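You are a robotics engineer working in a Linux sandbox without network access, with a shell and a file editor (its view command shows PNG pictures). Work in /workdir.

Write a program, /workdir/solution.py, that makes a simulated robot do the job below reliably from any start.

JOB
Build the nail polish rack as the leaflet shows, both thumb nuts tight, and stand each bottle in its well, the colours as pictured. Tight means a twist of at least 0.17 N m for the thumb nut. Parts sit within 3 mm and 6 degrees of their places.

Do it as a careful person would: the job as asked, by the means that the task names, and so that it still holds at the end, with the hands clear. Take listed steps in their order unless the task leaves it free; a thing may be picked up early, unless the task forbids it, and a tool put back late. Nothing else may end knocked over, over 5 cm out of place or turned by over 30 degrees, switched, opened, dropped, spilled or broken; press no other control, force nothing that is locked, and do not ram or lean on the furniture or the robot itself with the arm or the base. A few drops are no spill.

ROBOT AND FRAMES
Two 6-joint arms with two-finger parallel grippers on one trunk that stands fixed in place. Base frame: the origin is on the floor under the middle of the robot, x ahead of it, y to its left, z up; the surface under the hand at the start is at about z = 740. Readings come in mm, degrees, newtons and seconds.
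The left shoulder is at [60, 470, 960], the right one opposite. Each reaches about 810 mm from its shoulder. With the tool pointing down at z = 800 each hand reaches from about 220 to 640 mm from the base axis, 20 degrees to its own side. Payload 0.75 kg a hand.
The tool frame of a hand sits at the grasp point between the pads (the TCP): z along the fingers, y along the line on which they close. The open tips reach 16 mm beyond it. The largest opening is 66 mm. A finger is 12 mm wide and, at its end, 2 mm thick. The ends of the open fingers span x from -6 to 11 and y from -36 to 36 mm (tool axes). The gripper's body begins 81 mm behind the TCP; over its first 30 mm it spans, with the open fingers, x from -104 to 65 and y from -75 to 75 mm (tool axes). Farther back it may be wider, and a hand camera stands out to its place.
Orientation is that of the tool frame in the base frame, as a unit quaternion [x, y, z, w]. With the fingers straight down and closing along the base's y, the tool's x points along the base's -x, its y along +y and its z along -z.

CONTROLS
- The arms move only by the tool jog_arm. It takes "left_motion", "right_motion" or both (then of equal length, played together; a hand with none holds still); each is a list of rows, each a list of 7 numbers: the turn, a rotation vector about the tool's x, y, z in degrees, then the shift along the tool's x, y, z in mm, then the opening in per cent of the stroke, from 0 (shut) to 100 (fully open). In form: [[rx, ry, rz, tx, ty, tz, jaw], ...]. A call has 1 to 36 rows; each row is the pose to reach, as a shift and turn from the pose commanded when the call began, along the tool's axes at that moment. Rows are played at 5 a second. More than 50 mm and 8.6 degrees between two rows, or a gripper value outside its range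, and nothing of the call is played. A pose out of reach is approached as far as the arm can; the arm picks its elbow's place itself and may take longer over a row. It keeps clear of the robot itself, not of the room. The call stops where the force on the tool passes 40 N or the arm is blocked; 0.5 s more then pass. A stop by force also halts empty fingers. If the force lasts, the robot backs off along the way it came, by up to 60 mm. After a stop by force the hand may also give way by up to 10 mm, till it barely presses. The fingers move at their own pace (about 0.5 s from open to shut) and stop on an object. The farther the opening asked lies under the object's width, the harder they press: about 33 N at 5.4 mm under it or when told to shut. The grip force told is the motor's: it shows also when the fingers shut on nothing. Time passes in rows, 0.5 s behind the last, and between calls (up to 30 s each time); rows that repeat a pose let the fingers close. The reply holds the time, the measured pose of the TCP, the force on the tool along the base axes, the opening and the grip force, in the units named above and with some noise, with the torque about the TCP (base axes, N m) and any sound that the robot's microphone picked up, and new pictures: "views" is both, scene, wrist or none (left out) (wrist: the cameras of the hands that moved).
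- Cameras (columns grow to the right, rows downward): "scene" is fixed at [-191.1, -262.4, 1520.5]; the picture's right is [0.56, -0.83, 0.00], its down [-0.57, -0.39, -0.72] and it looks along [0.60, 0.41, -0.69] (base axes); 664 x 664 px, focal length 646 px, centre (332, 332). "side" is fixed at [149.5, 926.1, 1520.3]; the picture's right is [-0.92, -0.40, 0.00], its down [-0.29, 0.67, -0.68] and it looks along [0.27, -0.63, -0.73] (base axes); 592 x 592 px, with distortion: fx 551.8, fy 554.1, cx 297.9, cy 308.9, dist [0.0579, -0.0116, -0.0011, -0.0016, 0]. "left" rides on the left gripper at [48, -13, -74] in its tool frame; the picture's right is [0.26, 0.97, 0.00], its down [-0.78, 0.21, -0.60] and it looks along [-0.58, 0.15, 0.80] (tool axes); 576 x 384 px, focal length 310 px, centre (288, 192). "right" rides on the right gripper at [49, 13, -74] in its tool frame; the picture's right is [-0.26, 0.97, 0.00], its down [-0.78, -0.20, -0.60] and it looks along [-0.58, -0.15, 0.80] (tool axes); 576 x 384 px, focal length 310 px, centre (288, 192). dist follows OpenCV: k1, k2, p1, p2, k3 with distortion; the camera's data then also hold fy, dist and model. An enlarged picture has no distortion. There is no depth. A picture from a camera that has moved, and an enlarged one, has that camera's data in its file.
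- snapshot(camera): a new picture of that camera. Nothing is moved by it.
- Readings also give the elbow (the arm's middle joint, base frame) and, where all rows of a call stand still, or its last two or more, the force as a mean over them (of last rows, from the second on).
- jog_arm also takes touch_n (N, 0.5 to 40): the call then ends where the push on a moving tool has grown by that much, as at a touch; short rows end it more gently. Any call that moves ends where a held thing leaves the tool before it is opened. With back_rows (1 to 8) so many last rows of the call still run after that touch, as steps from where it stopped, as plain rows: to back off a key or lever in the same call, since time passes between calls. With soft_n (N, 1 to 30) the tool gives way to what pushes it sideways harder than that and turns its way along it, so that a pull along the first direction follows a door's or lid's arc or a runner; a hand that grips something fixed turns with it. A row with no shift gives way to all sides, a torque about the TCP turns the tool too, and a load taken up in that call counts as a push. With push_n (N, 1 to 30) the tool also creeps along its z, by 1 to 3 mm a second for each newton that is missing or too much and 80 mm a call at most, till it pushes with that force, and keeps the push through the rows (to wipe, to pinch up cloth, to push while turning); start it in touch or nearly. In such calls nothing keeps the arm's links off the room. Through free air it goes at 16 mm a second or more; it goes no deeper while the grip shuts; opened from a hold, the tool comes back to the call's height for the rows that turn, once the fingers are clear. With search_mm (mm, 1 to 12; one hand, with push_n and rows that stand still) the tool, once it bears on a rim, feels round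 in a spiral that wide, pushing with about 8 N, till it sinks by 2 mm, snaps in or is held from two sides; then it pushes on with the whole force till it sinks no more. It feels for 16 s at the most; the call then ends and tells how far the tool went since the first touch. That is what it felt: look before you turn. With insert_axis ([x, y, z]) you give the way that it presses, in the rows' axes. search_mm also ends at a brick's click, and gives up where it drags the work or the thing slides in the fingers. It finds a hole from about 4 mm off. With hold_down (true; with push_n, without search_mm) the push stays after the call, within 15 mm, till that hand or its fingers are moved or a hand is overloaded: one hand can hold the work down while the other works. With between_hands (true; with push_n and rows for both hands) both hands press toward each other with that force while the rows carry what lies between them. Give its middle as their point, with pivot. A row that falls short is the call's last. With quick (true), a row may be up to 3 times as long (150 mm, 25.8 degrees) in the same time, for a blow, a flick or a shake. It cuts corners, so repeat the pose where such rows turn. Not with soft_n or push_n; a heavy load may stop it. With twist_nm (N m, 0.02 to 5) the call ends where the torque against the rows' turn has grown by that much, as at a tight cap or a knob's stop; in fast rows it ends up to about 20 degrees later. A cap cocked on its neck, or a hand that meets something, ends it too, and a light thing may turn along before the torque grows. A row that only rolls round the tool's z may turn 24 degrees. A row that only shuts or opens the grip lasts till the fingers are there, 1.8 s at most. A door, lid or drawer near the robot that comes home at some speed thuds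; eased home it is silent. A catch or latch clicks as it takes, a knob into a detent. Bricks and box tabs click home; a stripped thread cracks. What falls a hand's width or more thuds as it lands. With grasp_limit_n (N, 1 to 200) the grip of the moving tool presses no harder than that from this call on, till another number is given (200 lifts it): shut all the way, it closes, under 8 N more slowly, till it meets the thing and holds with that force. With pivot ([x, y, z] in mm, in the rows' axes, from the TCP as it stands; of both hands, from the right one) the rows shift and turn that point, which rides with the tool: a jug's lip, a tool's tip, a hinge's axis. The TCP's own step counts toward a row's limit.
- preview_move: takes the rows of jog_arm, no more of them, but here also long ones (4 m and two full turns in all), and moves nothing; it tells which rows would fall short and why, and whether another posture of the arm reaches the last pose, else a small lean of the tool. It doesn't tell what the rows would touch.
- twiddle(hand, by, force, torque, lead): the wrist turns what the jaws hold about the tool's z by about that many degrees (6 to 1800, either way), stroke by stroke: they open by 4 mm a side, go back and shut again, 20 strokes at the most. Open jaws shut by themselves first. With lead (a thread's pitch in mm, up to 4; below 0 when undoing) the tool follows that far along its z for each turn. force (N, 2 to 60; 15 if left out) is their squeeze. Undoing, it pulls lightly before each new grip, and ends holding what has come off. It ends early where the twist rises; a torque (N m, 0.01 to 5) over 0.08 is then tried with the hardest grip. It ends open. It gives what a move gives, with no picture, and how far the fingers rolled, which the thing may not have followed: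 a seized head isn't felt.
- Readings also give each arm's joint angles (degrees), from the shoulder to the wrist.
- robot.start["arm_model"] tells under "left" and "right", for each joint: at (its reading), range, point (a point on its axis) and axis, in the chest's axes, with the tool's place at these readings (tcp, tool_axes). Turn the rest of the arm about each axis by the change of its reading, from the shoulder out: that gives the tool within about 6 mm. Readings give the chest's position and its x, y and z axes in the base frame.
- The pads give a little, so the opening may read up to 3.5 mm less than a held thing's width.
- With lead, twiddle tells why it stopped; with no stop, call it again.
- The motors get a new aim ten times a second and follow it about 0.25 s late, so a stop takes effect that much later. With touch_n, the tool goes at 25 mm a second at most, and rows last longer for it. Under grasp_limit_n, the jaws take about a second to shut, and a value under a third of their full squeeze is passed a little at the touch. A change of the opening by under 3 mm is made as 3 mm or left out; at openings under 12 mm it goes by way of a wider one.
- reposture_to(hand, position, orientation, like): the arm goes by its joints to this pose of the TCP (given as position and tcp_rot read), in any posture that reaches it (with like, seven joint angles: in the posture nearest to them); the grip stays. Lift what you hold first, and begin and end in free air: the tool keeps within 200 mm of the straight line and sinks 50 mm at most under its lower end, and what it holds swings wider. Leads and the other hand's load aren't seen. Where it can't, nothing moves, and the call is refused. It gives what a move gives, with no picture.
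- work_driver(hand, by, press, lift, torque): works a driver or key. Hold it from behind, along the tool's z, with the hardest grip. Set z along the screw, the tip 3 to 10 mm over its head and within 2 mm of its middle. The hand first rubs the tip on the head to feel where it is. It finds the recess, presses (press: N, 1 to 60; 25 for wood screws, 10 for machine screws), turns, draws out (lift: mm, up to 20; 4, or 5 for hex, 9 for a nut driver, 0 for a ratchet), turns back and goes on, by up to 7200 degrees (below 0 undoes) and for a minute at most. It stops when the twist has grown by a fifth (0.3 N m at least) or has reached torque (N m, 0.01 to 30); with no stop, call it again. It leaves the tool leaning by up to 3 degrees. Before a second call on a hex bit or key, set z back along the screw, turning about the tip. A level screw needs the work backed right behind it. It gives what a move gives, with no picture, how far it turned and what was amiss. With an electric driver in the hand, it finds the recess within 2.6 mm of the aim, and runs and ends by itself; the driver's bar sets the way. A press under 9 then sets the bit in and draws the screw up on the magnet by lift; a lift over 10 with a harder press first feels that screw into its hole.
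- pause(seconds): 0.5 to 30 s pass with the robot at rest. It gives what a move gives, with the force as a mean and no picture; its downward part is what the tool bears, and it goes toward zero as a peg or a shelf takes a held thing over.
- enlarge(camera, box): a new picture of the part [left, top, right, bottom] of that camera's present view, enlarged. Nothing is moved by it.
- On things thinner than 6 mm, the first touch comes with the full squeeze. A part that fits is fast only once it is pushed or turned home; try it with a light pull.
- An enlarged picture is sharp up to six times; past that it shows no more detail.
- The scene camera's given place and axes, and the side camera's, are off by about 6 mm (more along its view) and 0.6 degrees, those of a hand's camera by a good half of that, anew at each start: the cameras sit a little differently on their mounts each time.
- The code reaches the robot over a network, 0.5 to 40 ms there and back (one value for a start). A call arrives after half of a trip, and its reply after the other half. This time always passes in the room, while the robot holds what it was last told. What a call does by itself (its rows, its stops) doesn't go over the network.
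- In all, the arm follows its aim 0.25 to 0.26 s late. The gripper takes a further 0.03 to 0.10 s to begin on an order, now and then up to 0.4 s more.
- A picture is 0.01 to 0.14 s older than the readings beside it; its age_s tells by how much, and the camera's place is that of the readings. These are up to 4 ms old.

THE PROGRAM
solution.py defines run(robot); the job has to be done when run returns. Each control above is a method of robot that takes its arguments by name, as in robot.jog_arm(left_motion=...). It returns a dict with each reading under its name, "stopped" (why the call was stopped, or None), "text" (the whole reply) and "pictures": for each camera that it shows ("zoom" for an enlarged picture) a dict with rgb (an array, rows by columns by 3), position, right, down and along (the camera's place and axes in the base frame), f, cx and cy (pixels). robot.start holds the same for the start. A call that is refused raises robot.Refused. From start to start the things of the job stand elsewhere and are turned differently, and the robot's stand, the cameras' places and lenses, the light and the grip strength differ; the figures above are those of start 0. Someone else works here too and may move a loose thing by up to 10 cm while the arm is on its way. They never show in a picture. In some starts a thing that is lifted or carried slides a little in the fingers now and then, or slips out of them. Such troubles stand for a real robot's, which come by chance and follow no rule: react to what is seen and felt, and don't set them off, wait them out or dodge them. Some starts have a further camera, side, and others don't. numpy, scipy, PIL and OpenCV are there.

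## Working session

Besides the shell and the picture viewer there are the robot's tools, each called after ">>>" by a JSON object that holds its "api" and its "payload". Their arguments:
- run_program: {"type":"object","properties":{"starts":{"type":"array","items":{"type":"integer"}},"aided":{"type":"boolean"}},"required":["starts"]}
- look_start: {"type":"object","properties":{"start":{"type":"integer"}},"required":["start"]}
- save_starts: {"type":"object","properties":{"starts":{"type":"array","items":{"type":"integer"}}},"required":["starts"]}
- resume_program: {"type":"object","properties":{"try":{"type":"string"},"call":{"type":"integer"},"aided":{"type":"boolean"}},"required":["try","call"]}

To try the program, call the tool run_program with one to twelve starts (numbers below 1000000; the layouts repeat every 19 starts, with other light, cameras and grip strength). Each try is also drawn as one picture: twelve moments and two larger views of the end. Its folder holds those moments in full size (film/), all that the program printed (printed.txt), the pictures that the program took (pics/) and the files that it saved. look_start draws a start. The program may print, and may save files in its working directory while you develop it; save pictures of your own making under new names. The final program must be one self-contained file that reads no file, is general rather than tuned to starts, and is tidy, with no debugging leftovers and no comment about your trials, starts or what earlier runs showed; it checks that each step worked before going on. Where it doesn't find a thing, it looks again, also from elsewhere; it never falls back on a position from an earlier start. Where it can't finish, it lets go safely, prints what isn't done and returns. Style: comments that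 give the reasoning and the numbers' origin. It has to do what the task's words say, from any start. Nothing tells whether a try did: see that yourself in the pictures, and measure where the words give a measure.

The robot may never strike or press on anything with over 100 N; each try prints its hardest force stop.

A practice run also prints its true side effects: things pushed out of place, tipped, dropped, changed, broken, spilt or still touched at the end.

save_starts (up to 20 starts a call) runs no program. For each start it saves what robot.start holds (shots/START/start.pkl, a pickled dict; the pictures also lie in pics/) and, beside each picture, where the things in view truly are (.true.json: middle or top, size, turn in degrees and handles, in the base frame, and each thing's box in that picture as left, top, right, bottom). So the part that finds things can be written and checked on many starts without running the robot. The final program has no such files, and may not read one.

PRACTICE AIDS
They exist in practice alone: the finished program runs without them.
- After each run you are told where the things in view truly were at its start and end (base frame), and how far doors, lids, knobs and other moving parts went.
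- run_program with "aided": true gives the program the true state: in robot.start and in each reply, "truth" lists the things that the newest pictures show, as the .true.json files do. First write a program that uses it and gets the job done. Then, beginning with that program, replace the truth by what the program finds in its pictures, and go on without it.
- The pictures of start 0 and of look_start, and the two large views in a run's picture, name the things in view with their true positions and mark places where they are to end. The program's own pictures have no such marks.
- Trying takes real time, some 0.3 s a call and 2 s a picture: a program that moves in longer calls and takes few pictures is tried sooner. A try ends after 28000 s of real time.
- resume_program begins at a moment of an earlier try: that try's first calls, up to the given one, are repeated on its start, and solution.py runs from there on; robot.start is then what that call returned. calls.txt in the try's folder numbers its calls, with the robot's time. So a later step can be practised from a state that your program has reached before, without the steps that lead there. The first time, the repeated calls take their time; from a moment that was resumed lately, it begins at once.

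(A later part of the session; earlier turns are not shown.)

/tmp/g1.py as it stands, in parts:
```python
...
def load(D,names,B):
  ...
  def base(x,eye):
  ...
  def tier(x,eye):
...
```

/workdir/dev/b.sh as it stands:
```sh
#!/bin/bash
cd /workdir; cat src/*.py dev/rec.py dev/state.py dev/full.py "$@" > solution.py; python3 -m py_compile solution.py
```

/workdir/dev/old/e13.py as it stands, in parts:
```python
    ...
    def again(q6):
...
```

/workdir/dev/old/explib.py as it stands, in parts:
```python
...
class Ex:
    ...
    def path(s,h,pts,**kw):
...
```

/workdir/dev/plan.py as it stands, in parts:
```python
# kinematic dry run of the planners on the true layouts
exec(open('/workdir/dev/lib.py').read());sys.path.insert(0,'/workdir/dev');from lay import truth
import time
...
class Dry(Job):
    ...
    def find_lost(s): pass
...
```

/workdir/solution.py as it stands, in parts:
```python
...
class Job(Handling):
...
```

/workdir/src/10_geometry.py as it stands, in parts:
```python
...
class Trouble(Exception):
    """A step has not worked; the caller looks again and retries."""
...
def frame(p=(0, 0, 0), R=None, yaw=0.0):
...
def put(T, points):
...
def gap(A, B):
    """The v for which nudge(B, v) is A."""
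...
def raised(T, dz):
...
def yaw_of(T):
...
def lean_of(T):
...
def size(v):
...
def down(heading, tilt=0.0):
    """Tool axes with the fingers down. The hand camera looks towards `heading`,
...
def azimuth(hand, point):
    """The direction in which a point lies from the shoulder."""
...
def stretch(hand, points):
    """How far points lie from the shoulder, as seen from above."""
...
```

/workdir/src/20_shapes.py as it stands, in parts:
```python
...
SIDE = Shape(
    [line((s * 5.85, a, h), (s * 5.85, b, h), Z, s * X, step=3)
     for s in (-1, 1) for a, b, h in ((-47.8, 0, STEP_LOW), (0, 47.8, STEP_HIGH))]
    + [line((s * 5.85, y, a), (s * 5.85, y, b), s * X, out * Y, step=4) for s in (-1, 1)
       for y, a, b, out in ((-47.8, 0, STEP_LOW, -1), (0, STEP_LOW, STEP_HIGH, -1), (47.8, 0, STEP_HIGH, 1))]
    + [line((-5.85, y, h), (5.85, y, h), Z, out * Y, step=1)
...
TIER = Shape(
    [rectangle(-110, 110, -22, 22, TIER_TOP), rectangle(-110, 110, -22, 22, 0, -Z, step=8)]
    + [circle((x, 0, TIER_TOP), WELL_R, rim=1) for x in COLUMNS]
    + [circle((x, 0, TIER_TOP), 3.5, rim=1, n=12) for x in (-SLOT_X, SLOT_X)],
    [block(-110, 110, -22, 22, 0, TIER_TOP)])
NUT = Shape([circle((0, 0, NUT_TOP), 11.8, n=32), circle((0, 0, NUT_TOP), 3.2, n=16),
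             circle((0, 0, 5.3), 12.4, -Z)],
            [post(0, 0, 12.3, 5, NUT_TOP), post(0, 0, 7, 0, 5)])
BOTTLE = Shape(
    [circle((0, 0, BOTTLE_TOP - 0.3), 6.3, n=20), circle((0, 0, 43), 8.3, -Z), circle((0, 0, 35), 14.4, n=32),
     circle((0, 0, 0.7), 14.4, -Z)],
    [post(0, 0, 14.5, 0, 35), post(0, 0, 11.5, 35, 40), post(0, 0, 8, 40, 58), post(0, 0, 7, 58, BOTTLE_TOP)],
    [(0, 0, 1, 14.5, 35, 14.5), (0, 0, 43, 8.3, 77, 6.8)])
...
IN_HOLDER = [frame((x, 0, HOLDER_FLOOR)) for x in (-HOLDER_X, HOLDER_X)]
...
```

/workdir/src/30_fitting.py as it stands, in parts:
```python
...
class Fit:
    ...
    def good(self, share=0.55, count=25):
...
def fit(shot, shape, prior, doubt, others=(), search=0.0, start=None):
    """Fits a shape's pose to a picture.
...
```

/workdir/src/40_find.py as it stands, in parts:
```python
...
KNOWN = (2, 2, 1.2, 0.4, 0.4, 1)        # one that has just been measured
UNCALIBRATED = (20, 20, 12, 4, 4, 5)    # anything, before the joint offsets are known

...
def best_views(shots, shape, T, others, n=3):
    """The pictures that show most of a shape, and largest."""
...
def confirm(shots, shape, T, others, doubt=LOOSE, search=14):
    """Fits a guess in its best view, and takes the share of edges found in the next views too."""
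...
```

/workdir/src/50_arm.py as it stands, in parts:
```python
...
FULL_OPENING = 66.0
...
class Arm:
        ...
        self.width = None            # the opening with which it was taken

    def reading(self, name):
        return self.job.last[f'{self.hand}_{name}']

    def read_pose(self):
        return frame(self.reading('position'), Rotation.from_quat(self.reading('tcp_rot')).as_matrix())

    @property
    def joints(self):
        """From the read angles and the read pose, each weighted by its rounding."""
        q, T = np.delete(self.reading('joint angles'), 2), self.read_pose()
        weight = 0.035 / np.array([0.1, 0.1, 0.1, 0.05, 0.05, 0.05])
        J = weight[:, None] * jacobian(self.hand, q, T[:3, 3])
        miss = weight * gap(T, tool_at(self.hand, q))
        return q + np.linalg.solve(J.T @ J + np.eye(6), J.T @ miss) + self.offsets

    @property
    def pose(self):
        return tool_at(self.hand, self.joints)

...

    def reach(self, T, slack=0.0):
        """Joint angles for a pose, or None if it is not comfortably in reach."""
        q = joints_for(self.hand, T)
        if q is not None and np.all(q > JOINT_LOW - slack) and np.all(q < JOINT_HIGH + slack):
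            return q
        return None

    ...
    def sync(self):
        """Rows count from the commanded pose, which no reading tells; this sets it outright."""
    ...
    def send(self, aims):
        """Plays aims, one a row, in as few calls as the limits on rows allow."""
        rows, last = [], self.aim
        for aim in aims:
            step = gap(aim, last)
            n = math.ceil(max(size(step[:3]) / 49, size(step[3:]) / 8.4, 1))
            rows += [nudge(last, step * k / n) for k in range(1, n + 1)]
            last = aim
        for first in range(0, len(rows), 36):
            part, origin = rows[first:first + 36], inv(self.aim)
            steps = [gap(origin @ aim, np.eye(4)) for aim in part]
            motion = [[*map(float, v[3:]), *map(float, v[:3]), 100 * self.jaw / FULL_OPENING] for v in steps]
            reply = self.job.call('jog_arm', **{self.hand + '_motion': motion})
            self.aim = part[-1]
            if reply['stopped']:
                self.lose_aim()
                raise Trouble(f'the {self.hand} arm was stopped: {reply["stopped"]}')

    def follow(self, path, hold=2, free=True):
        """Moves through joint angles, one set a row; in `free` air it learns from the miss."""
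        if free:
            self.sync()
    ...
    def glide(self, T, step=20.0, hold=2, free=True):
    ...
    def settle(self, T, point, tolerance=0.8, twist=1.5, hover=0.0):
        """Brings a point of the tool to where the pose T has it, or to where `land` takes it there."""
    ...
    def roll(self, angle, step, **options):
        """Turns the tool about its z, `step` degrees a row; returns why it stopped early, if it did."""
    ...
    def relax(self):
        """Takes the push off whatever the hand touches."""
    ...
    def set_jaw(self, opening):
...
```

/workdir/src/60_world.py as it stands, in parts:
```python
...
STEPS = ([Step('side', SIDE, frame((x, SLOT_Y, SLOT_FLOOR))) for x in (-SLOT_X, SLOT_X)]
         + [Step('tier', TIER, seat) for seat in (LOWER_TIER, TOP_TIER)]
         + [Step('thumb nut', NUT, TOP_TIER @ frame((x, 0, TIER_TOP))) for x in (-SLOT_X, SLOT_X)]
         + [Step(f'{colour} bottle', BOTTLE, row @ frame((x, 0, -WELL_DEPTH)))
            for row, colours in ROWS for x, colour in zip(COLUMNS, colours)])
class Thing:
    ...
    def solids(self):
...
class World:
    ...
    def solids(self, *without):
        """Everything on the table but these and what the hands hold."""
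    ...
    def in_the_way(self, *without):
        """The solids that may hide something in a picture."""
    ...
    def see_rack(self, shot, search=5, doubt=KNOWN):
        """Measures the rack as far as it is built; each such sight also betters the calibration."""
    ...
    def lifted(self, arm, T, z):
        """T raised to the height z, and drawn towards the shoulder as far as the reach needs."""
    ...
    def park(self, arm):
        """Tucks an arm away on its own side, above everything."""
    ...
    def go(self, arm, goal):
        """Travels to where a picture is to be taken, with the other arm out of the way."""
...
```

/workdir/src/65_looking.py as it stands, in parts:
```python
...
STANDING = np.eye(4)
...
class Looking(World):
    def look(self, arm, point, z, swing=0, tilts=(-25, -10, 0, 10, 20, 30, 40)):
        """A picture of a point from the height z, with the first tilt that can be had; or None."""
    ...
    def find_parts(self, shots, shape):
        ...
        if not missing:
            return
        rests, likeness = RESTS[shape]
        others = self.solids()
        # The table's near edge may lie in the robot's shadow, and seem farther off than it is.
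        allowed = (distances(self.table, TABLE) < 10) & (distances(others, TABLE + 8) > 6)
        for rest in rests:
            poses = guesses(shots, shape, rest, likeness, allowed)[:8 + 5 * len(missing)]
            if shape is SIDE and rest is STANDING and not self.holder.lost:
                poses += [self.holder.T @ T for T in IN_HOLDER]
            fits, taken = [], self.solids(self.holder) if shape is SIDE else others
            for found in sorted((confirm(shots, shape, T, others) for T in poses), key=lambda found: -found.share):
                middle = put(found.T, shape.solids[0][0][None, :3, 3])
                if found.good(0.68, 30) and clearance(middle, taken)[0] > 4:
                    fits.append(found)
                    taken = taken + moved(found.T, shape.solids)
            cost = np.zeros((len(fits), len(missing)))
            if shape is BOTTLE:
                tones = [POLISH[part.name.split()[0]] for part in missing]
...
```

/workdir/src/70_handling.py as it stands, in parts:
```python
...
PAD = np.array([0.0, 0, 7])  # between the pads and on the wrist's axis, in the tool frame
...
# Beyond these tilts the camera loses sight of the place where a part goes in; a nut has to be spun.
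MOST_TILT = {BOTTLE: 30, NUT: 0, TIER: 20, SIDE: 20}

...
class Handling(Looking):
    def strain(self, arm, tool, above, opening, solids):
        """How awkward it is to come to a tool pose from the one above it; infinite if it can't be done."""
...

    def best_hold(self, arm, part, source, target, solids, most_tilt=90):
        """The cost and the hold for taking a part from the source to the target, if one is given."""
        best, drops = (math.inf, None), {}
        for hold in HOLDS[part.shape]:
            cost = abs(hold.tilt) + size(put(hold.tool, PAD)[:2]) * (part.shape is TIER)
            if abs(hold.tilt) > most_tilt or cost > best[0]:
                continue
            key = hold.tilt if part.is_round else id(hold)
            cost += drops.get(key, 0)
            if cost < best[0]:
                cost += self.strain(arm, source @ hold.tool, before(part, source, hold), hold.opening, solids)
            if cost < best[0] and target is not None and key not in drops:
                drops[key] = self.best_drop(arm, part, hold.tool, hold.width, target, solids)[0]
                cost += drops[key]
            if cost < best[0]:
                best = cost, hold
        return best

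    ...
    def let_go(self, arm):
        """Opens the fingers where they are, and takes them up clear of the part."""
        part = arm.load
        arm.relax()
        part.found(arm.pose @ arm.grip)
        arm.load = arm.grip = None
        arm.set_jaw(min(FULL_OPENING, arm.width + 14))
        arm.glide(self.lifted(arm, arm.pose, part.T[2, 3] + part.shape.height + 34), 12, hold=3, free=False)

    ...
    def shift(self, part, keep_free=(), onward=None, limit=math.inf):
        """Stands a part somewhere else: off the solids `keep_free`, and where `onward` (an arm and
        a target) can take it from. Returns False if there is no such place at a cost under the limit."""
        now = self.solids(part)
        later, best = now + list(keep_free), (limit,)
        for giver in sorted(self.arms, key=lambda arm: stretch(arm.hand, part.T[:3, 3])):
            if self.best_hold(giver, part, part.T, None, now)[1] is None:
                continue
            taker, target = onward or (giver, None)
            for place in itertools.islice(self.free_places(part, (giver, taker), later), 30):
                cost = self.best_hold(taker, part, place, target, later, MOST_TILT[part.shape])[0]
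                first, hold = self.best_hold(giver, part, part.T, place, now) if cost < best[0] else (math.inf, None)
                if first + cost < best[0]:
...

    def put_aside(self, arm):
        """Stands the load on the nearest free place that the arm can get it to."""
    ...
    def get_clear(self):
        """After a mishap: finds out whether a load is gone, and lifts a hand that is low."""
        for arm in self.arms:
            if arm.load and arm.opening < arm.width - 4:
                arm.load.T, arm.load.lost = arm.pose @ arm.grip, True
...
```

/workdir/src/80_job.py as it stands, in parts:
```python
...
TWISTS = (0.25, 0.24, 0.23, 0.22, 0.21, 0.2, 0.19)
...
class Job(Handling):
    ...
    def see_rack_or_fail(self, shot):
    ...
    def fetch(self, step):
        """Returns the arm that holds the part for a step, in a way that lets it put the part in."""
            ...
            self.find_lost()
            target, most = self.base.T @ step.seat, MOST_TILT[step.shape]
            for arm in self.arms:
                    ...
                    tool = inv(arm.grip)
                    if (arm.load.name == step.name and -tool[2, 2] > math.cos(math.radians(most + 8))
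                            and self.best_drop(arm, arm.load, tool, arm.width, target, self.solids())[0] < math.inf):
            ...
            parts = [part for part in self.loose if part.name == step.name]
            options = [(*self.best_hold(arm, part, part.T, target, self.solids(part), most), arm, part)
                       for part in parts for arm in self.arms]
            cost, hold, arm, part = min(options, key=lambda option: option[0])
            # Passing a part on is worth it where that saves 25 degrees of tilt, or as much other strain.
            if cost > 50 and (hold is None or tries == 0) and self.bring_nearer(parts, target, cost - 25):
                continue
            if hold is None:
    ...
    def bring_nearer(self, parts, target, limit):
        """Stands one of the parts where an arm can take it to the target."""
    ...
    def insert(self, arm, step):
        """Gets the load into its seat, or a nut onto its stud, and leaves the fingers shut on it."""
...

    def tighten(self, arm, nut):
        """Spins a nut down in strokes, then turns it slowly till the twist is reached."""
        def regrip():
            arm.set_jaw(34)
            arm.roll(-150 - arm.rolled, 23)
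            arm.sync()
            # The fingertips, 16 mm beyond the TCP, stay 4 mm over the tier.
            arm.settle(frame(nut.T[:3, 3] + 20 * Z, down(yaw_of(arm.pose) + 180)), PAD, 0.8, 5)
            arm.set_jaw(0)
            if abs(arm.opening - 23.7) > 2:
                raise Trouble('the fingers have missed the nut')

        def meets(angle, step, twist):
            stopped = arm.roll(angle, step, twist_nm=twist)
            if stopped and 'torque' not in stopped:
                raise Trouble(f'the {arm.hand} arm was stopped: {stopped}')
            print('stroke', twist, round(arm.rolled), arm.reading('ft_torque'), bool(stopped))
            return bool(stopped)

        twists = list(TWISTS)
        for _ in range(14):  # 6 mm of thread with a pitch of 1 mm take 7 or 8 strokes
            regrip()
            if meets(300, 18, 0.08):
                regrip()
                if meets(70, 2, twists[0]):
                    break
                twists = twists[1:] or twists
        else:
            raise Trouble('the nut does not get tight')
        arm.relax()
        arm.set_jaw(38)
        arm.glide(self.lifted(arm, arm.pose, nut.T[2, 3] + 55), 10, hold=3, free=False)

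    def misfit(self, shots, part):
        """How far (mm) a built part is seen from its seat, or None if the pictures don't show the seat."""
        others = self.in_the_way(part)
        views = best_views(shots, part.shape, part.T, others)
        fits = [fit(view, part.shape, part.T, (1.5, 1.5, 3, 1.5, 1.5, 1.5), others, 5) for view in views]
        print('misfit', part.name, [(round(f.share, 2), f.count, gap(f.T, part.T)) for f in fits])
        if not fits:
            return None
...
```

```bash
cd /workdir; cp -r src /tmp/src_before; cat > /tmp/ed.py <<'EOF'
import sys;sys.path.insert(0,'/workdir/dev');from sub import *
sub('50_arm.py',
("""                raise Trouble(f'the {self.hand} arm was stopped: {reply["stopped"]}')

""","""                raise Trouble(f'the {self.hand} arm was stopped: {reply["stopped"]}')
            if self.has_lost_load:
                raise Trouble(f'the {self.load.name} has slipped out')

"""),
("""    def reach(self, T, slack=0.0):""","""    @property
    def has_lost_load(self):
        return self.load is not None and self.opening < self.width - 4

    def reach(self, T, slack=0.0):"""))
sub('70_handling.py',
("if arm.load and arm.opening < arm.width - 4:","if arm.has_lost_load:"),
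("MOST_TILT = {BOTTLE: 30, NUT: 0, TIER: 20, SIDE: 20}","TILTS = {BOTTLE: (-10, 30), NUT: (0, 0), TIER: (-20, 20), SIDE: (-20, 20)}"),
("solids, most_tilt=90):","solids, tilts=(-90, 90)):"),
("if abs(hold.tilt) > most_tilt or cost > best[0]:","if not tilts[0] <= hold.tilt <= tilts[1] or cost > best[0]:"),
("later, MOST_TILT[part.shape])","later, TILTS[part.shape])"))
sub('65_looking.py',
("""            if shape is SIDE and rest is STANDING and not self.holder.lost:
                poses += [self.holder.T @ T for T in IN_HOLDER]
""","""            if rest is STANDING:
                poses += [self.base.T @ step.seat for step in STEPS if step.shape is shape and self.built]
                poses += [self.holder.T @ T for T in IN_HOLDER if shape is SIDE and not self.holder.lost]
"""))
sub('80_job.py',
("target, most = self.base.T @ step.seat, MOST_TILT[step.shape]","target, tilts = self.base.T @ step.seat, TILTS[step.shape]"),
("math.radians(most + 8)","math.radians(tilts[1] + 8)"),
("self.solids(part), most), arm, part)","self.solids(part), tilts), arm, part)"),
("""            # Passing a part on is worth it where that saves 25 degrees of tilt, or as much other strain.
            if cost > 50 and (hold is None or tries == 0) and self.bring_nearer(parts, target, cost - 25):
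""","""            # Passing a bottle on is worth it where that saves 25 degrees of tilt, or as much other strain.
            awkward = cost > 50 and tries == 0 and step.shape is BOTTLE
            if (hold is None or awkward) and self.bring_nearer(parts, target, cost - 25):
"""))
cut('80_job.py',"    def tighten(self, arm, nut):",None,'''    def tighten(self, arm, nut):
        """Spins a nut down in strokes, then turns it slowly till the twist is reached."""
        def stroke(angle, step, twist):
            arm.set_jaw(34)
            arm.roll(-150 - arm.rolled, 23)
            arm.sync()
            # The fingertips, 16 mm beyond the TCP, stay 4 mm over the tier.
            arm.settle(frame(nut.T[:3, 3] + 20 * Z, down(yaw_of(arm.pose) + 180)), PAD, 0.8, 5)
            arm.set_jaw(0)
            if abs(arm.opening - 23.7) > 2:
                raise Trouble('the fingers have missed the nut')
            stopped = arm.roll(angle, step, twist_nm=twist) or ''
            print('stroke', twist, round(arm.rolled), arm.reading('ft_torque'), stopped[:40])
            # Fingers that jump over the nut's flutes are told as a thing that has left the tool.
            if stopped and 'torque' not in stopped and 'left the tool' not in stopped:
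                raise Trouble(f'the {arm.hand} arm was stopped: {stopped}')
            return stopped

        twists = list(TWISTS)
        for _ in range(16):  # 6 mm of thread with a pitch of 1 mm take 7 or 8 strokes
            if stroke(300, 18, 0.08):
                if 'torque' in stroke(70, 2, twists[0]):
                    break
                twists = twists[1:] or twists
        else:
            raise Trouble('the nut does not get tight')
        arm.relax()
        arm.set_jaw(38)
        arm.glide(self.lifted(arm, arm.pose, nut.T[2, 3] + 55), 10, hold=3, free=False)

    def go_to_nut(self, nut):
        """Brings an open hand round a nut that is on its stud already, and returns the arm."""
        arm = min(self.arms, key=lambda arm: stretch(arm.hand, nut.T[:3, 3]))
        tool = frame(nut.T[:3, 3] + 20 * Z, down(azimuth(arm.hand, nut.T[:3, 3])))
        arm.jaw = 48
        self.go(arm, raised(tool, 35))
        self.see_rack_or_fail(arm.shot())
        arm.glide(frame(nut.T[:3, 3] + 20 * Z, tool[:3, :3]), 6)
        return arm

    # ---- checking

    def seen_seated(self, shots, part):
        """Whether a picture shows a built part within the 3 mm and 6 degrees that the task allows."""
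        others = self.in_the_way(part)
        for view in best_views(shots, part.shape, part.T, others):
            found = fit(view, part.shape, part.T, (1.5, 1.5, 3, 2, 2, 2), others, 5)
            print('misfit', part.name, round(found.share, 2), found.count, gap(found.T, part.T))
            if found.good(0.6, 15) and size(gap(found.T, part.T)[:3]) < 3 and lean_of(found.T) < 6:
                return True
        return False

    def check(self, part, shots):
        """Looks at a built part from more sides till it is seen in its seat. If it isn't there it counts
        as loose again, except for a nut that is still on its stud."""
        for swing in (0, 50, -50, None):
            if self.seen_seated(shots, part):
                return
            if swing is not None:
                shots += self.look_at_rack(put(part.T, part.shape.height / 2 * Z), swing)
        fits = [confirm(shots, part.shape, raised(part.T, dz), self.in_the_way(part), ASKEW) for dz in (0, 6, 12)]
        found = max(fits, key=lambda found: found.share)
        if not found.good(0.6, 25):
            part.seat, part.lost = None, True
        elif part.shape is not NUT:
            part.seat, part.T = None, found.T
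        raise Trouble(f'the {part.name} is not in its place')

    def look_at_rack(self, point, swing):
        """A list with one picture of a point of the rack, or none if no free hand can take it."""
        for arm in sorted(self.arms, key=lambda arm: stretch(arm.hand, point)):
            shot = None if arm.load else self.look(arm, point, max(point[2] + 95, 950), swing, (20, 10, 30, 0, 40))
            if shot:
                self.see_rack_or_fail(shot)
                return [shot]
        return []

    # ---- the whole job

    def part_in(self, step):
        return next((part for part in self.built if size((part.seat - step.seat)[:3, 3]) < 1), None)

    def do(self, step):
        """Does one step, or takes it up where an earlier try has left it."""
        self.find_lost()
        part = self.part_in(step)
        if part is None:
            arm = self.fetch(step)
            part, seat = arm.load, self.insert(arm, step)
            part.seat, part.T = seat, self.base.T @ seat
            if part.shape is NUT:
                arm.load = arm.grip = None
                arm.roll(150 - arm.rolled, 14)  # starts the thread before the fingers first let go
                self.tighten(arm, part)
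            else:
                self.let_go(arm)
            shots = [arm.shot()]
            self.see_rack(shots[0])
        elif part.shape is NUT:
            with contextlib.suppress(Trouble):
                self.check(part, [])
            if part.lost:
                raise Trouble('the nut has come off its stud')
            self.tighten(self.go_to_nut(part), part)
            shots = []
        else:
            shots = []
        self.check(part, shots)

    def inspect(self):
        """Checks that later steps have left every bottle in its well, and puts back any that isn't."""
        self.find_lost()
        shots = [shot for swing in (40, -40) for shot in self.look_at_rack(put(self.base.T, 90 * Z), swing)]
        for step in STEPS:
            if self.part_in(step) is None:
                self.do(step)
            elif step.shape is BOTTLE:
                self.check(self.part_in(step), shots)

    def attempt(self, action, *arguments):
        for _ in range(6):
            try:
                return action(*arguments)
            except Trouble as trouble:
                print(f'{self.last["time"]:.0f} s: {trouble}')
                with contextlib.suppress(Trouble):
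                    self.get_clear()
        raise Trouble('too many tries')

    def build(self):
        done = 0
        try:
            self.attempt(self.survey)
            self.attempt(self.place_base)
            for step in STEPS:
                self.attempt(self.do, step)
                done += 1
            self.attempt(self.inspect)
            print('The rack is built, both nuts are tight and all bottles are in their wells.')
        except Trouble:
            missing = [step.name for k, step in enumerate(STEPS) if k >= done or self.part_in(step) is None]
            print('Not done:', ', '.join(missing) or 'the last check')
        finally:
            self.finish()

    def finish(self):
        """Stands down whatever is still held, and takes both hands away."""
        for arm in self.arms:
            for _ in range(3):
                with contextlib.suppress(Trouble):
                    self.get_clear()
                    if arm.load:
                        self.put_aside(arm)
                    self.park(arm)
                    break
''')
sub('40_find.py',("UNCALIBRATED = (","ASKEW = (6, 6, 6, 10, 10, 5)            # a part that has missed its seat\nUNCALIBRATED = ("))
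sub('70_handling.py',("        part.found(arm.pose @ arm.grip)\n        arm.load = arm.grip = None\n        arm.set_jaw(min(FULL_OPENING, arm.width + 14))",
"        part.found(arm.pose @ arm.grip if part.seat is None else self.base.T @ part.seat)\n        arm.load = arm.grip = None\n        arm.set_jaw(min(FULL_OPENING, arm.width + 14))"))
EOF
python3 /tmp/ed.py; grep -h "stopped" -r runs/027_start42/log.txt | head -3
(python3 dev/plan.py 0 1 2 3 4 5 6 7 8 9 > /tmp/p1.txt 2>&1 & python3 dev/plan.py 10 11 12 13 14 15 16 17 18 > /tmp/p2.txt 2>&1; wait); cat /tmp/p1.txt /tmp/p2.txt
```

```text
456 s: the left arm was stopped: stopped in row 34 (left hand): the held thing left the tool; the commanded pose is now the measured one
480 s: the left arm was stopped: stopped in row 27 (left hand): the held thing left the tool; the commanded pose is now the measured one
508 s: the left arm was stopped: stopped in row 30 (left hand): the held thing left the tool; the commanded pose is now the measured one
0 6s 547 0.2 16 Lsid Lsid Ltie Ltie Lthu Lthu20>(398,172) Lthu Rblu10 Rpur20 Lbla30 Rora Ryel10 Rgre20 Rred Rpin Lwhi10
1 32s 563 1.5 19 Lsid Lsid Ltie Ltie Lthu Lthu Lblu10 Rpur>(268,-25) Lpur Rbla>(268,-25) Lbla Rora30 Ryel10>(268,-25) Lyel Rgre>(268,-25) Lgre Rred10 Rpin20 Lwhi
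2 35s 546 0.1 24 SLIDEl0(420,140,0;46) Lsid Lsid Ltie Ltie Lthu-10>(280,115) Lthu Lthu20>(538,295) Lthu Rblu30 Rpur>(282,15) Lpur Rbla>(282,15) Lbla Rora>(282,15) Lora Lyel10 Lgre10 Rred>(285,-12) Lred Rpin>(285,-12) Lpin Rwhi30>(285,-10) Lwhi
3 37s 546 0.1 21 Lblu>(442,508) Lthu>(338,258) SLIDEl0(360,90,0;157) Lsid Lsid Ltie Ltie Lthu Lthu Lblu Rpur20 Lbla30 Rora30 Lyel30 Rgre>(312,-90) Lgre10 Rred20 Rpin>(312,-90) Lpin10 Rwhi>(312,-90) Lwhi10
4 36s 546 0.1 22 Lwhi>(400,385) SLIDEl0(400,190,0;234) Lsid Lsid Ltie Ltie Lthu Lthu Rblu30>(272,-2) Lblu Lpur Rbla>(272,-2) Lbla Lora Ryel>(272,-2) Lyel Rgre>(272,-2) Lgre Lred10 Rpin>(272,-5) Lpin Lwhi
5 29s 540 0.0 19 Rbla>(248,-130) Lthu>(358,275) SLIDEl0(290,100,0;113) Lsid Lsid Ltie Ltie Lthu Lthu Rblu>(205,-50) Lblu Rpur20 Rbla10 Lora Ryel20 Rgre10 Rred20 Rpin20 Rwhi
6 15s 540 0.0 20 SLIDEl0(350,90,0;95) Lsid Lsid Ltie Ltie Lthu Lthu Rblu10 Rpur20 Lbla20 Rora10 Ryel>(312,-90) Lyel10 Lgre46>(400,270) Lgre Rred30 Rpin>(312,-90) Lpin10 Rwhi20>(312,-90) Lwhi10
7 26s 556 0.9 27 Rthu>(338,-215) Lthu>(408,420) SLIDEl10(390,150,12;225) Lsid10 Lsid20 Ltie Ltie Lthu Rthu>(310,-25) Lthu Rblu>(312,-25) Lblu Rpur>(312,-25) Lpur Rbla30 Rora>(312,-25) Lora Ryel30>(312,-25) Lyel Rgre>(312,-25) Lgre Rred60>(312,-10) Lred Rpin10>(312,-25) Lpin10 Rwhi30>(312,-25) Lwhi
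8 27s 541 0.0 22 SLIDEl0(350,140,0;120) Lsid10 Lsid10 Ltie Ltie Lthu Lthu-20>(380,315) Lthu Lblu46>(498,210) Lblu Rpur30>(312,-38) Lpur Rbla30 Rora20>(312,-38) Lora Ryel>(312,-38) Lyel Rgre20 Rred>(312,-38) Lred10 Rpin30 Lwhi20
9 24s 546 0.0 23 Rpur>(462,-215) Lthu>(408,412) SLIDEl0(340,130,0;166) Lsid Lsid Ltie Ltie Lthu Lthu38>(545,320) Lthu Rblu>(282,-60) Lblu10 Rpur>(282,-60) Lpur10 Rbla30 Rora>(282,-60) Lora10 Ryel>(282,-60) Lyel Rgre20 Rred30 Rpin20 Rwhi10
10 25s 557 1.0 22 Lthu>(352,278) SLIDEl0(360,130,-25;146) Lsid Lsid Ltie Ltie Lthu Lthu Rblu30 Rpur20 Lbla Rora>(275,-8) Lora Lyel30 Rgre>(275,-8) Lgre Rred>(275,-8) Lred Rpin20>(275,-8) Lpin Rwhi20>(275,-8) Lwhi
11 37s 559 1.2 22 Lthu>(430,252) SLIDEl0(400,110,25;166) Lsid Lsid Ltie Ltie Lthu Rthu>(310,-25) Lthu Rblu30>(312,-25) Lblu Rpur>(312,-25) Lpur Rbla>(312,-25) Lbla Rora30 Ryel30 Rgre>(312,-25) Lgre Rred10 Rpin20 Rwhi30
12 16s 619 11.9 16 Lsid Lsid20 Ltie Ltie Lthu Lthu>(242,78) Rthu Rblu20 Rpur30 Rbla Rora20 Ryel Rgre Rred20 Rpin Rwhi
13 29s 543 0.0 18 Lthu>(410,442) SLIDEl0(310,110,0;134) Lsid Lsid Ltie Ltie Lthu Lthu Rblu>(225,-70) Lblu Rpur30 Rbla20 Lora30 Ryel20 Rgre10 Rred20 Rpin20 Rwhi
14 74s 540 0.0 25 Ryel>(360,-275) Ltie>(408,402) Rthu>(492,-200) Lthu>(490,198) SLIDEl20(350,90,0;256) Lsid20 Lsid-30>(568,450) Lsid Ltie Ltie Rthu Lthu Rblu10 Rpur20 Rbla30 Rora10 Ryel>(312,-90) Lyel10 Rgre>(312,-90) Lgre10 Rred20 Rpin>(312,-90) Lpin10 Rwhi>(312,-90) Lwhi10
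15 33s 546 0.1 19 Lthu>(562,385) SLIDEl0(330,120,0;148) Lsid Lsid Ltie Ltie Lthu Lthu38>(440,290) Lthu Lblu20 Lpur30 Rbla20 Rora>(290,-60) Lora10 Ryel20 Rgre20 Rred30 Rpin20 Rwhi10
16 60s 546 0.1 22 Lred>(505,452) Rgre>(365,-175) Lpur>(568,500) SLIDEl10(330,120,0;157) Lsid Lsid Ltie Ltie Lthu Lthu10>(380,325) Lthu Rblu>(280,-58) Lblu Lpur Rbla20 Lora20 Ryel>(285,-60) Lyel10 Rgre20 Lred Rpin20 Rwhi10
17 7s 558 1.0 17 Lthu>(348,222) SLIDEl0(370,20,-25;91) Lsid Lsid Ltie Ltie Lthu Lthu Rblu Rpur10 Rbla20 Rora Ryel10 Rgre20 Rred Rpin20 Rwhi20
18 40s 541 0.0 25 Lthu>(375,315) Lthu>(418,375) Lwhi>(410,450) SLIDEl0(350,140,0;207) Lsid Lsid10 Ltie Ltie Lthu Lthu Rblu>(312,-38) Lblu Rpur>(312,-38) Lpur Rbla54>(312,-38) Lbla Rora>(312,-38) Lora Ryel>(312,-38) Lyel Rgre20 Rred46>(312,-38) Lred10 Rpin30 Lwhi
```

```bash
cd /workdir; cat > src/00_doc.py <<'EOF'
"""Builds the nail polish rack of the leaflet and stands the nine bottles in it.

The arms' readings are some degrees off and the parts fit with half a millimetre to spare, so the
hand cameras do all the measuring: edge models of the parts are fitted to their pictures, and the
sights of the base also calibrate the joints. Each part is measured again just before it is taken,
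in the fingers, and in its seat; a step that hasn't worked is looked at afresh and tried again.
"""
EOF
cat > src/90_run.py <<'EOF'


def run(robot):
    Job(robot).build()
EOF
dev/b.sh
```

```text
(no output)
```

>>> {"api": "run_program", "payload": {"starts": [58,62,64,65,67,69,71,75], "aided": true}}

```text
start 58: the program ran to its end; ended at 1116 s after 625 calls; force stops 0; side effects: none; picture: runs/031_start58/film.png
truly, at the start (base frame, mm): rack base middle [419.0, 106.0, 751.0], turned -3.0 degrees; stepped rack side middle [440.0, 310.0, 804.0], turned -96.0 degrees; rack tier middle [362.0, 379.0, 749.0], turned 2.0 degrees; stepped rack side middle [433.0, 244.0, 804.0], turned -96.0 degrees; rack tier middle [475.0, 513.0, 749.0], turned -8.0 degrees; red nail polish middle [409.0, -48.0, 779.0], turned -128.0 degrees; pink nail polish middle [492.0, -123.0, 779.0], turned 110.0 degrees; white nail polish middle [236.0, 153.0, 779.0], turned 39.0 degrees; orange nail polish middle [391.0, -146.0, 779.0], turned 167.0 degrees; yellow nail polish middle [508.0, -67.0, 779.0], turned 81.0 degrees; green nail polish middle [404.0, -205.0, 779.0], turned 106.0 degrees; blue nail polish middle [323.0, -60.0, 779.0], turned 64.0 degrees; purple nail polish middle [302.0, -189.0, 779.0], turned -109.0 degrees; black nail polish middle [255.0, -368.0, 779.0], turned -159.0 degrees; thumb nut middle [263.0, 231.0, 746.0], turned -65.0 degrees; thumb nut middle [315.0, 250.0, 746.0], turned 14.0 degrees
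truly, at the end (base frame, mm): rack base middle [420.0, 107.0, 751.0], turned -4.0 degrees; stepped rack side middle [326.0, 134.0, 808.0], turned -4.0 degrees; rack tier middle [422.0, 152.0, 847.0], turned -3.0 degrees; stepped rack side middle [516.0, 122.0, 808.0], turned -4.0 degrees; rack tier middle [419.0, 104.0, 801.0], turned -3.0 degrees; red nail polish middle [366.0, 53.0, 791.0], turned -114.0 degrees; pink nail polish middle [416.0, 50.0, 791.0], turned 135.0 degrees; white nail polish middle [466.0, 47.0, 791.0], turned 20.0 degrees; orange nail polish middle [369.0, 108.0, 839.0], turned -167.0 degrees; yellow nail polish middle [418.0, 105.0, 839.0], turned 92.0 degrees; green nail polish middle [468.0, 102.0, 839.0], turned 131.0 degrees; blue nail polish middle [372.0, 155.0, 885.0], turned 75.0 degrees; purple nail polish middle [422.0, 153.0, 885.0], turned -63.0 degrees; black nail polish middle [472.0, 150.0, 885.0], turned -89.0 degrees; thumb nut middle [328.0, 158.0, 862.0], turned -122.0 degrees; thumb nut middle [517.0, 146.0, 862.0], turned -163.0 degrees
[625c 1116s] END
real 1598

start 62: the program ran to its end; ended at 877 s after 430 calls; force stops 0; side effects: none; picture: runs/031_start62/film.png
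truly, at the start (base frame, mm): rack base middle [403.0, 100.0, 751.0], turned -90.0 degrees; stepped rack side middle [496.0, 341.0, 804.0], turned -90.0 degrees; rack tier middle [299.0, 386.0, 749.0], turned 11.0 degrees; stepped rack side middle [495.0, 275.0, 804.0], turned -90.0 degrees; rack tier middle [419.0, 527.0, 749.0], turned 29.0 degrees; red nail polish middle [453.0, -218.0, 779.0], turned -2.0 degrees; pink nail polish middle [531.0, -91.0, 779.0], turned 92.0 degrees; white nail polish middle [321.0, -101.0, 779.0], turned 134.0 degrees; orange nail polish middle [255.0, -53.0, 779.0], turned 62.0 degrees; yellow nail polish middle [386.0, -236.0, 779.0], turned 55.0 degrees; green nail polish middle [406.0, -108.0, 779.0], turned -51.0 degrees; blue nail polish middle [526.0, -272.0, 779.0], turned -15.0 degrees; purple nail polish middle [357.0, -314.0, 779.0], turned 71.0 degrees; black nail polish middle [251.0, 32.0, 779.0], turned 167.0 degrees; thumb nut middle [261.0, 157.0, 746.0], turned 177.0 degrees; thumb nut middle [285.0, 278.0, 746.0], turned 9.0 degrees
truly, at the end (base frame, mm): rack base middle [312.0, 101.0, 751.0], turned -88.0 degrees; stepped rack side middle [330.0, 196.0, 808.0], turned -88.0 degrees; rack tier middle [358.0, 102.0, 847.0], turned -88.0 degrees; stepped rack side middle [336.0, 7.0, 808.0], turned -88.0 degrees; rack tier middle [309.0, 100.0, 801.0], turned -88.0 degrees; red nail polish middle [453.0, -218.0, 779.0], turned -2.0 degrees; pink nail polish middle [531.0, -91.0, 779.0], turned 92.0 degrees; white nail polish middle [321.0, -101.0, 779.0], turned 134.0 degrees; orange nail polish middle [255.0, -53.0, 779.0], turned 62.0 degrees; yellow nail polish middle [386.0, -236.0, 779.0], turned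 55.0 degrees; green nail polish middle [406.0, -108.0, 779.0], turned -51.0 degrees; blue nail polish middle [356.0, 152.0, 885.0], turned -119.0 degrees; purple nail polish middle [345.0, -171.0, 779.0], turned 164.0 degrees; black nail polish middle [267.0, -157.0, 779.0], turned 152.0 degrees; thumb nut middle [360.0, 8.0, 862.0], turned 24.0 degrees; thumb nut middle [354.0, 197.0, 862.0], turned -41.0 degrees
701 s: the rack is not where it was
726 s: the rack is not where it was
772 s: the rack is not where it was
798 s: the rack is not where it was
824 s: the rack is not where it was
850 s: the rack is not where it was
[430c 877s] END
real 1266

start 64: the program ran to its end; ended at 628 s after 348 calls; force stops 0; side effects: none; picture: runs/031_start64/film.png
truly, at the start (base frame, mm): rack base middle [464.0, -63.0, 751.0], turned 176.0 degrees; stepped rack side middle [592.0, 248.0, 804.0], turned -97.0 degrees; rack tier middle [470.0, 325.0, 749.0], turned 0.0 degrees; stepped rack side middle [584.0, 183.0, 804.0], turned -97.0 degrees; rack tier middle [520.0, 481.0, 749.0], turned 69.0 degrees; red nail polish middle [643.0, 10.0, 779.0], turned -42.0 degrees; pink nail polish middle [633.0, -298.0, 779.0], turned 161.0 degrees; white nail polish middle [671.0, -210.0, 779.0], turned 31.0 degrees; orange nail polish middle [520.0, -428.0, 779.0], turned -145.0 degrees; yellow nail polish middle [691.0, -301.0, 779.0], turned -113.0 degrees; green nail polish middle [433.0, -366.0, 779.0], turned 93.0 degrees; blue nail polish middle [430.0, -209.0, 779.0], turned -81.0 degrees; purple nail polish middle [428.0, -289.0, 779.0], turned -174.0 degrees; black nail polish middle [602.0, -222.0, 779.0], turned -56.0 degrees; thumb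 nut middle [480.0, 128.0, 746.0], turned 20.0 degrees; thumb nut middle [297.0, 29.0, 746.0], turned 128.0 degrees
truly, at the end (base frame, mm): rack base middle [370.0, 152.0, 751.0], turned 174.0 degrees; stepped rack side middle [463.0, 122.0, 808.0], turned 174.0 degrees; rack tier middle [366.0, 107.0, 847.0], turned -5.0 degrees; stepped rack side middle [273.0, 140.0, 808.0], turned 174.0 degrees; rack tier middle [371.0, 154.0, 801.0], turned -5.0 degrees; red nail polish middle [643.0, 10.0, 779.0], turned -42.0 degrees; pink nail polish middle [633.0, -298.0, 779.0], turned 161.0 degrees; white nail polish middle [671.0, -210.0, 779.0], turned 31.0 degrees; orange nail polish middle [520.0, -428.0, 779.0], turned -145.0 degrees; yellow nail polish middle [691.0, -301.0, 779.0], turned -113.0 degrees; green nail polish middle [433.0, -366.0, 779.0], turned 93.0 degrees; blue nail polish middle [430.0, -209.0, 779.0], turned -81.0 degrees; purple nail polish middle [428.0, -289.0, 779.0], turned -174.0 degrees; black nail polish middle [602.0, -222.0, 779.0], turned -56.0 degrees; thumb nut middle [419.0, 457.0, 746.0], turned -111.0 degrees; thumb nut middle [460.0, 98.0, 862.0], turned -74.0 degrees
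113 s: the thumb nut is not where it was
355 s: the left arm was stopped: stopped in row 6 (left hand): the held thing left the tool; the commanded pose is now t
568 s: the left arm was stopped: stopped in row 6 (left hand): the held thing left the tool; the commanded pose is now t
579 s: the thumb nut is not where it was
590 s: the thumb nut is not where it was
600 s: the thumb nut is not where it was
611 s: the thumb nut is not where it was
621 s: the thumb nut is not where it was
[348c 628s] END
real 794

start 65: the program ran to its end; ended at 1454 s after 830 calls; force stops 0; side effects: none; picture: runs/031_start65/film.png
truly, at the start (base frame, mm): rack base middle [444.0, 66.0, 751.0], turned -91.0 degrees; stepped rack side middle [624.0, 412.0, 804.0], turned -88.0 degrees; rack tier middle [419.0, 457.0, 749.0], turned 16.0 degrees; stepped rack side middle [626.0, 346.0, 804.0], turned -88.0 degrees; rack tier middle [543.0, 649.0, 749.0], turned -141.0 degrees; red nail polish middle [316.0, -286.0, 779.0], turned 175.0 degrees; pink nail polish middle [534.0, -95.0, 779.0], turned -27.0 degrees; white nail polish middle [612.0, 196.0, 779.0], turned -10.0 degrees; orange nail polish middle [661.0, -278.0, 779.0], turned 170.0 degrees; yellow nail polish middle [530.0, -192.0, 779.0], turned -29.0 degrees; green nail polish middle [464.0, -283.0, 779.0], turned 147.0 degrees; blue nail polish middle [620.0, 27.0, 779.0], turned 135.0 degrees; purple nail polish middle [649.0, -132.0, 779.0], turned -117.0 degrees; black nail polish middle [396.0, -212.0, 779.0], turned 2.0 degrees; thumb nut middle [381.0, 300.0, 746.0], turned 139.0 degrees; thumb nut middle [475.0, 298.0, 746.0], turned 35.0 degrees
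truly, at the end (base frame, mm): rack base middle [342.0, 127.0, 751.0], turned -89.0 degrees; stepped rack side middle [362.0, 223.0, 808.0], turned -89.0 degrees; rack tier middle [340.0, 128.0, 801.0], turned -88.0 degrees; stepped rack side middle [366.0, 33.0, 808.0], turned -89.0 degrees; rack tier middle [388.0, 128.0, 847.0], turned 91.0 degrees; red nail polish middle [284.0, 176.0, 791.0], turned -139.0 degrees; pink nail polish middle [285.0, 126.0, 791.0], turned -11.0 degrees; white nail polish middle [286.0, 76.0, 791.0], turned -38.0 degrees; orange nail polish middle [339.0, 177.0, 839.0], turned -98.0 degrees; yellow nail polish middle [340.0, 127.0, 839.0], turned 33.0 degrees; green nail polish middle [341.0, 78.0, 839.0], turned 150.0 degrees; blue nail polish middle [387.0, 178.0, 885.0], turned 31.0 degrees; purple nail polish middle [388.0, 128.0, 885.0], turned -56.0 degrees; black nail polish middle [389.0, 78.0, 885.0], turned 3.0 degrees; thumb nut middle [390.0, 34.0, 862.0], turned -166.0 degrees; thumb nut middle [386.0, 223.0, 862.0], turned -16.0 degrees
942 s: something holds the right arm up
951 s: something holds the right arm up
1117 s: the yellow bottle does not go in
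[830c 1454s] END
real 1941

start 67: the program ran to its end; ended at 1717 s after 971 calls; force stops 0; side effects: none; picture: runs/031_start67/film.png
truly, at the start (base frame, mm): rack base middle [500.0, 87.0, 751.0], turned -166.0 degrees; stepped rack side middle [486.0, 314.0, 804.0], turned -70.0 degrees; rack tier middle [499.0, 570.0, 749.0], turned 175.0 degrees; stepped rack side middle [509.0, 252.0, 804.0], turned -70.0 degrees; rack tier middle [341.0, 424.0, 749.0], turned -10.0 degrees; red nail polish middle [392.0, -363.0, 779.0], turned 7.0 degrees; pink nail polish middle [669.0, -297.0, 779.0], turned -48.0 degrees; white nail polish middle [578.0, -101.0, 779.0], turned -141.0 degrees; orange nail polish middle [341.0, -282.0, 779.0], turned 96.0 degrees; yellow nail polish middle [250.0, -167.0, 779.0], turned 179.0 degrees; green nail polish middle [485.0, -394.0, 779.0], turned -3.0 degrees; blue nail polish middle [380.0, -145.0, 779.0], turned 46.0 degrees; purple nail polish middle [573.0, -173.0, 779.0], turned 129.0 degrees; black nail polish middle [257.0, -23.0, 779.0], turned -154.0 degrees; thumb nut middle [241.0, 265.0, 746.0], turned -31.0 degrees; thumb nut middle [286.0, 52.0, 746.0], turned 106.0 degrees
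truly, at the end (base frame, mm): rack base middle [356.0, 109.0, 751.0], turned -153.0 degrees; stepped rack side middle [450.0, 132.0, 808.0], turned -153.0 degrees; rack tier middle [375.0, 68.0, 847.0], turned -153.0 degrees; stepped rack side middle [280.0, 47.0, 808.0], turned -154.0 degrees; rack tier middle [354.0, 111.0, 801.0], turned 27.0 degrees; red nail polish middle [375.0, 181.0, 791.0], turned 77.0 degrees; pink nail polish middle [330.0, 159.0, 791.0], turned 26.0 degrees; white nail polish middle [286.0, 138.0, 791.0], turned -143.0 degrees; orange nail polish middle [399.0, 133.0, 839.0], turned 152.0 degrees; yellow nail polish middle [354.0, 111.0, 839.0], turned -155.0 degrees; green nail polish middle [310.0, 88.0, 839.0], turned 55.0 degrees; blue nail polish middle [420.0, 90.0, 885.0], turned 87.0 degrees; purple nail polish middle [375.0, 68.0, 885.0], turned 155.0 degrees; black nail polish middle [331.0, 46.0, 885.0], turned -143.0 degrees; thumb nut middle [291.0, 25.0, 862.0], turned -177.0 degrees; thumb nut middle [460.0, 111.0, 862.0], turned 82.0 degrees
173 s: the fingers have missed the thumb nut
182 s: the thumb nut is not where it was
431 s: the rack is not where it was
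457 s: the rack is not where it was
830 s: the thumb nut does not go in
[971c 1717s] END
real 2179

start 69: the program ran to its end; ended at 979 s after 546 calls; force stops 0; side effects: none; picture: runs/031_start69/film.png
truly, at the start (base frame, mm): rack base middle [344.0, 20.0, 751.0], turned -121.0 degrees; stepped rack side middle [410.0, 286.0, 804.0], turned -88.0 degrees; rack tier middle [301.0, 361.0, 749.0], turned 6.0 degrees; stepped rack side middle [413.0, 220.0, 804.0], turned -88.0 degrees; rack tier middle [352.0, 505.0, 749.0], turned 139.0 degrees; red nail polish middle [241.0, -311.0, 779.0], turned -41.0 degrees; pink nail polish middle [486.0, -402.0, 779.0], turned -57.0 degrees; white nail polish middle [392.0, -237.0, 779.0], turned 24.0 degrees; orange nail polish middle [238.0, -208.0, 779.0], turned -34.0 degrees; yellow nail polish middle [283.0, -436.0, 779.0], turned -107.0 degrees; green nail polish middle [342.0, -166.0, 779.0], turned -41.0 degrees; blue nail polish middle [457.0, -311.0, 779.0], turned 14.0 degrees; purple nail polish middle [683.0, -292.0, 779.0], turned 46.0 degrees; black nail polish middle [467.0, -153.0, 779.0], turned 174.0 degrees; thumb nut middle [521.0, 96.0, 746.0], turned -83.0 degrees; thumb nut middle [568.0, 246.0, 746.0], turned 145.0 degrees
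truly, at the end (base frame, mm): rack base middle [344.0, 20.0, 751.0], turned -121.0 degrees; stepped rack side middle [412.0, 90.0, 808.0], turned -121.0 degrees; rack tier middle [383.0, -5.0, 847.0], turned -121.0 degrees; stepped rack side middle [314.0, -73.0, 808.0], turned -121.0 degrees; rack tier middle [342.0, 21.0, 801.0], turned 59.0 degrees; red nail polish middle [322.0, 92.0, 791.0], turned -12.0 degrees; pink nail polish middle [296.0, 49.0, 791.0], turned 47.0 degrees; white nail polish middle [270.0, 7.0, 791.0], turned 113.0 degrees; orange nail polish middle [368.0, 64.0, 839.0], turned -95.0 degrees; yellow nail polish middle [343.0, 21.0, 839.0], turned 12.0 degrees; green nail polish middle [317.0, -22.0, 839.0], turned 49.0 degrees; blue nail polish middle [409.0, 39.0, 885.0], turned 57.0 degrees; purple nail polish middle [384.0, -4.0, 885.0], turned 90.0 degrees; black nail polish middle [358.0, -47.0, 885.0], turned -172.0 degrees; thumb nut middle [432.0, 77.0, 862.0], turned -179.0 degrees; thumb nut middle [334.0, -85.0, 862.0], turned -4.0 degrees
175 s: the tier is not where it was
386 s: the thumb nut is not where it was
646 s: the purple bottle is not where it was
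[546c 979s] END
real 1366

start 71: the program ran to its end; ended at 1383 s after 705 calls; force stops 0; side effects: none; picture: runs/031_start71/film.png
truly, at the start (base frame, mm): rack base middle [580.0, -22.0, 751.0], turned 92.0 degrees; stepped rack side middle [621.0, 215.0, 804.0], turned -86.0 degrees; rack tier middle [493.0, 305.0, 749.0], turned 8.0 degrees; stepped rack side middle [625.0, 150.0, 804.0], turned -86.0 degrees; rack tier middle [362.0, 113.0, 749.0], turned -73.0 degrees; red nail polish middle [439.0, -254.0, 779.0], turned -37.0 degrees; pink nail polish middle [463.0, -365.0, 779.0], turned -174.0 degrees; white nail polish middle [548.0, -356.0, 779.0], turned -168.0 degrees; orange nail polish middle [470.0, -497.0, 779.0], turned -166.0 degrees; yellow nail polish middle [318.0, -51.0, 779.0], turned 81.0 degrees; green nail polish middle [339.0, -200.0, 779.0], turned -111.0 degrees; blue nail polish middle [609.0, -374.0, 779.0], turned 164.0 degrees; purple nail polish middle [289.0, -327.0, 779.0], turned -27.0 degrees; black nail polish middle [641.0, -238.0, 779.0], turned 59.0 degrees; thumb nut middle [454.0, 89.0, 746.0], turned -38.0 degrees; thumb nut middle [422.0, -36.0, 746.0], turned -55.0 degrees
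truly, at the end (base frame, mm): rack base middle [344.0, 74.0, 751.0], turned 91.0 degrees; stepped rack side middle [325.0, -21.0, 808.0], turned 91.0 degrees; rack tier middle [299.0, 74.0, 847.0], turned -88.0 degrees; stepped rack side middle [321.0, 168.0, 808.0], turned 91.0 degrees; rack tier middle [346.0, 74.0, 801.0], turned -89.0 degrees; red nail polish middle [439.0, -254.0, 779.0], turned -37.0 degrees; pink nail polish middle [463.0, -365.0, 779.0], turned -174.0 degrees; white nail polish middle [548.0, -356.0, 779.0], turned -168.0 degrees; orange nail polish middle [417.0, 27.0, 774.0], turned 99.0 degrees; yellow nail polish middle [357.0, -275.0, 779.0], turned 51.0 degrees; green nail polish middle [339.0, -200.0, 779.0], turned -111.0 degrees; blue nail polish middle [300.0, 24.0, 885.0], turned -149.0 degrees; purple nail polish middle [299.0, 73.0, 885.0], turned 5.0 degrees; black nail polish middle [297.0, 123.0, 885.0], turned 136.0 degrees; thumb nut middle [297.0, 168.0, 862.0], turned -73.0 degrees; thumb nut middle [301.0, -21.0, 862.0], turned -61.0 degrees
911 s: the way is out of reach
971 s: the orange bottle is not in its place
1065 s: not to be seen: orange bottle
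1166 s: not to be seen: orange bottle
1271 s: not to be seen: orange bottle
1372 s: not to be seen: orange bottle
[705c 1383s] END
real 1817

start 75: the program ran to its end; ended at 858 s after 445 calls; force stops 0; side effects: none; picture: runs/031_start75/film.png
truly, at the start (base frame, mm): rack base middle [502.0, 0.0, 751.0], turned -90.0 degrees; stepped rack side middle [557.0, 242.0, 804.0], turned -101.0 degrees; rack tier middle [632.0, 410.0, 749.0], turned 87.0 degrees; stepped rack side middle [544.0, 177.0, 804.0], turned -101.0 degrees; rack tier middle [495.0, 458.0, 749.0], turned 94.0 degrees; red nail polish middle [656.0, -72.0, 779.0], turned -73.0 degrees; pink nail polish middle [589.0, -289.0, 779.0], turned -39.0 degrees; white nail polish middle [355.0, 78.0, 779.0], turned 162.0 degrees; orange nail polish middle [495.0, -358.0, 779.0], turned -178.0 degrees; yellow nail polish middle [295.0, -242.0, 779.0], turned -17.0 degrees; green nail polish middle [486.0, -234.0, 779.0], turned -13.0 degrees; blue nail polish middle [390.0, -353.0, 779.0], turned 37.0 degrees; purple nail polish middle [542.0, -189.0, 779.0], turned 155.0 degrees; black nail polish middle [651.0, -11.0, 779.0], turned 177.0 degrees; thumb nut middle [312.0, 166.0, 746.0], turned -8.0 degrees; thumb nut middle [334.0, -9.0, 746.0], turned -69.0 degrees
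truly, at the end (base frame, mm): rack base middle [343.0, 131.0, 751.0], turned -91.0 degrees; stepped rack side middle [366.0, 226.0, 808.0], turned -91.0 degrees; rack tier middle [389.0, 130.0, 847.0], turned 90.0 degrees; stepped rack side middle [364.0, 35.0, 808.0], turned -91.0 degrees; rack tier middle [341.0, 131.0, 801.0], turned -91.0 degrees; red nail polish middle [656.0, -72.0, 779.0], turned -73.0 degrees; pink nail polish middle [589.0, -289.0, 779.0], turned -39.0 degrees; white nail polish middle [449.0, 295.0, 779.0], turned -168.0 degrees; orange nail polish middle [495.0, -358.0, 779.0], turned -178.0 degrees; yellow nail polish middle [295.0, -242.0, 779.0], turned -17.0 degrees; green nail polish middle [486.0, -234.0, 779.0], turned -13.0 degrees; blue nail polish middle [390.0, 180.0, 885.0], turned 97.0 degrees; purple nail polish middle [389.0, 130.0, 885.0], turned -161.0 degrees; black nail polish middle [651.0, -11.0, 779.0], turned 177.0 degrees; thumb nut middle [388.0, 34.0, 862.0], turned -120.0 degrees; thumb nut middle [390.0, 225.0, 862.0], turned -67.0 degrees
267 s: the rack is not where it was
349 s: the tier is not where it was
852 s: the black bottle is out of reach
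853 s: the black bottle is out of reach
853 s: the black bottle is out of reach
853 s: the black bottle is out of reach
853 s: the black bottle is out of reach
853 s: the black bottle is out of reach
[445c 858s] END
real 1238
```

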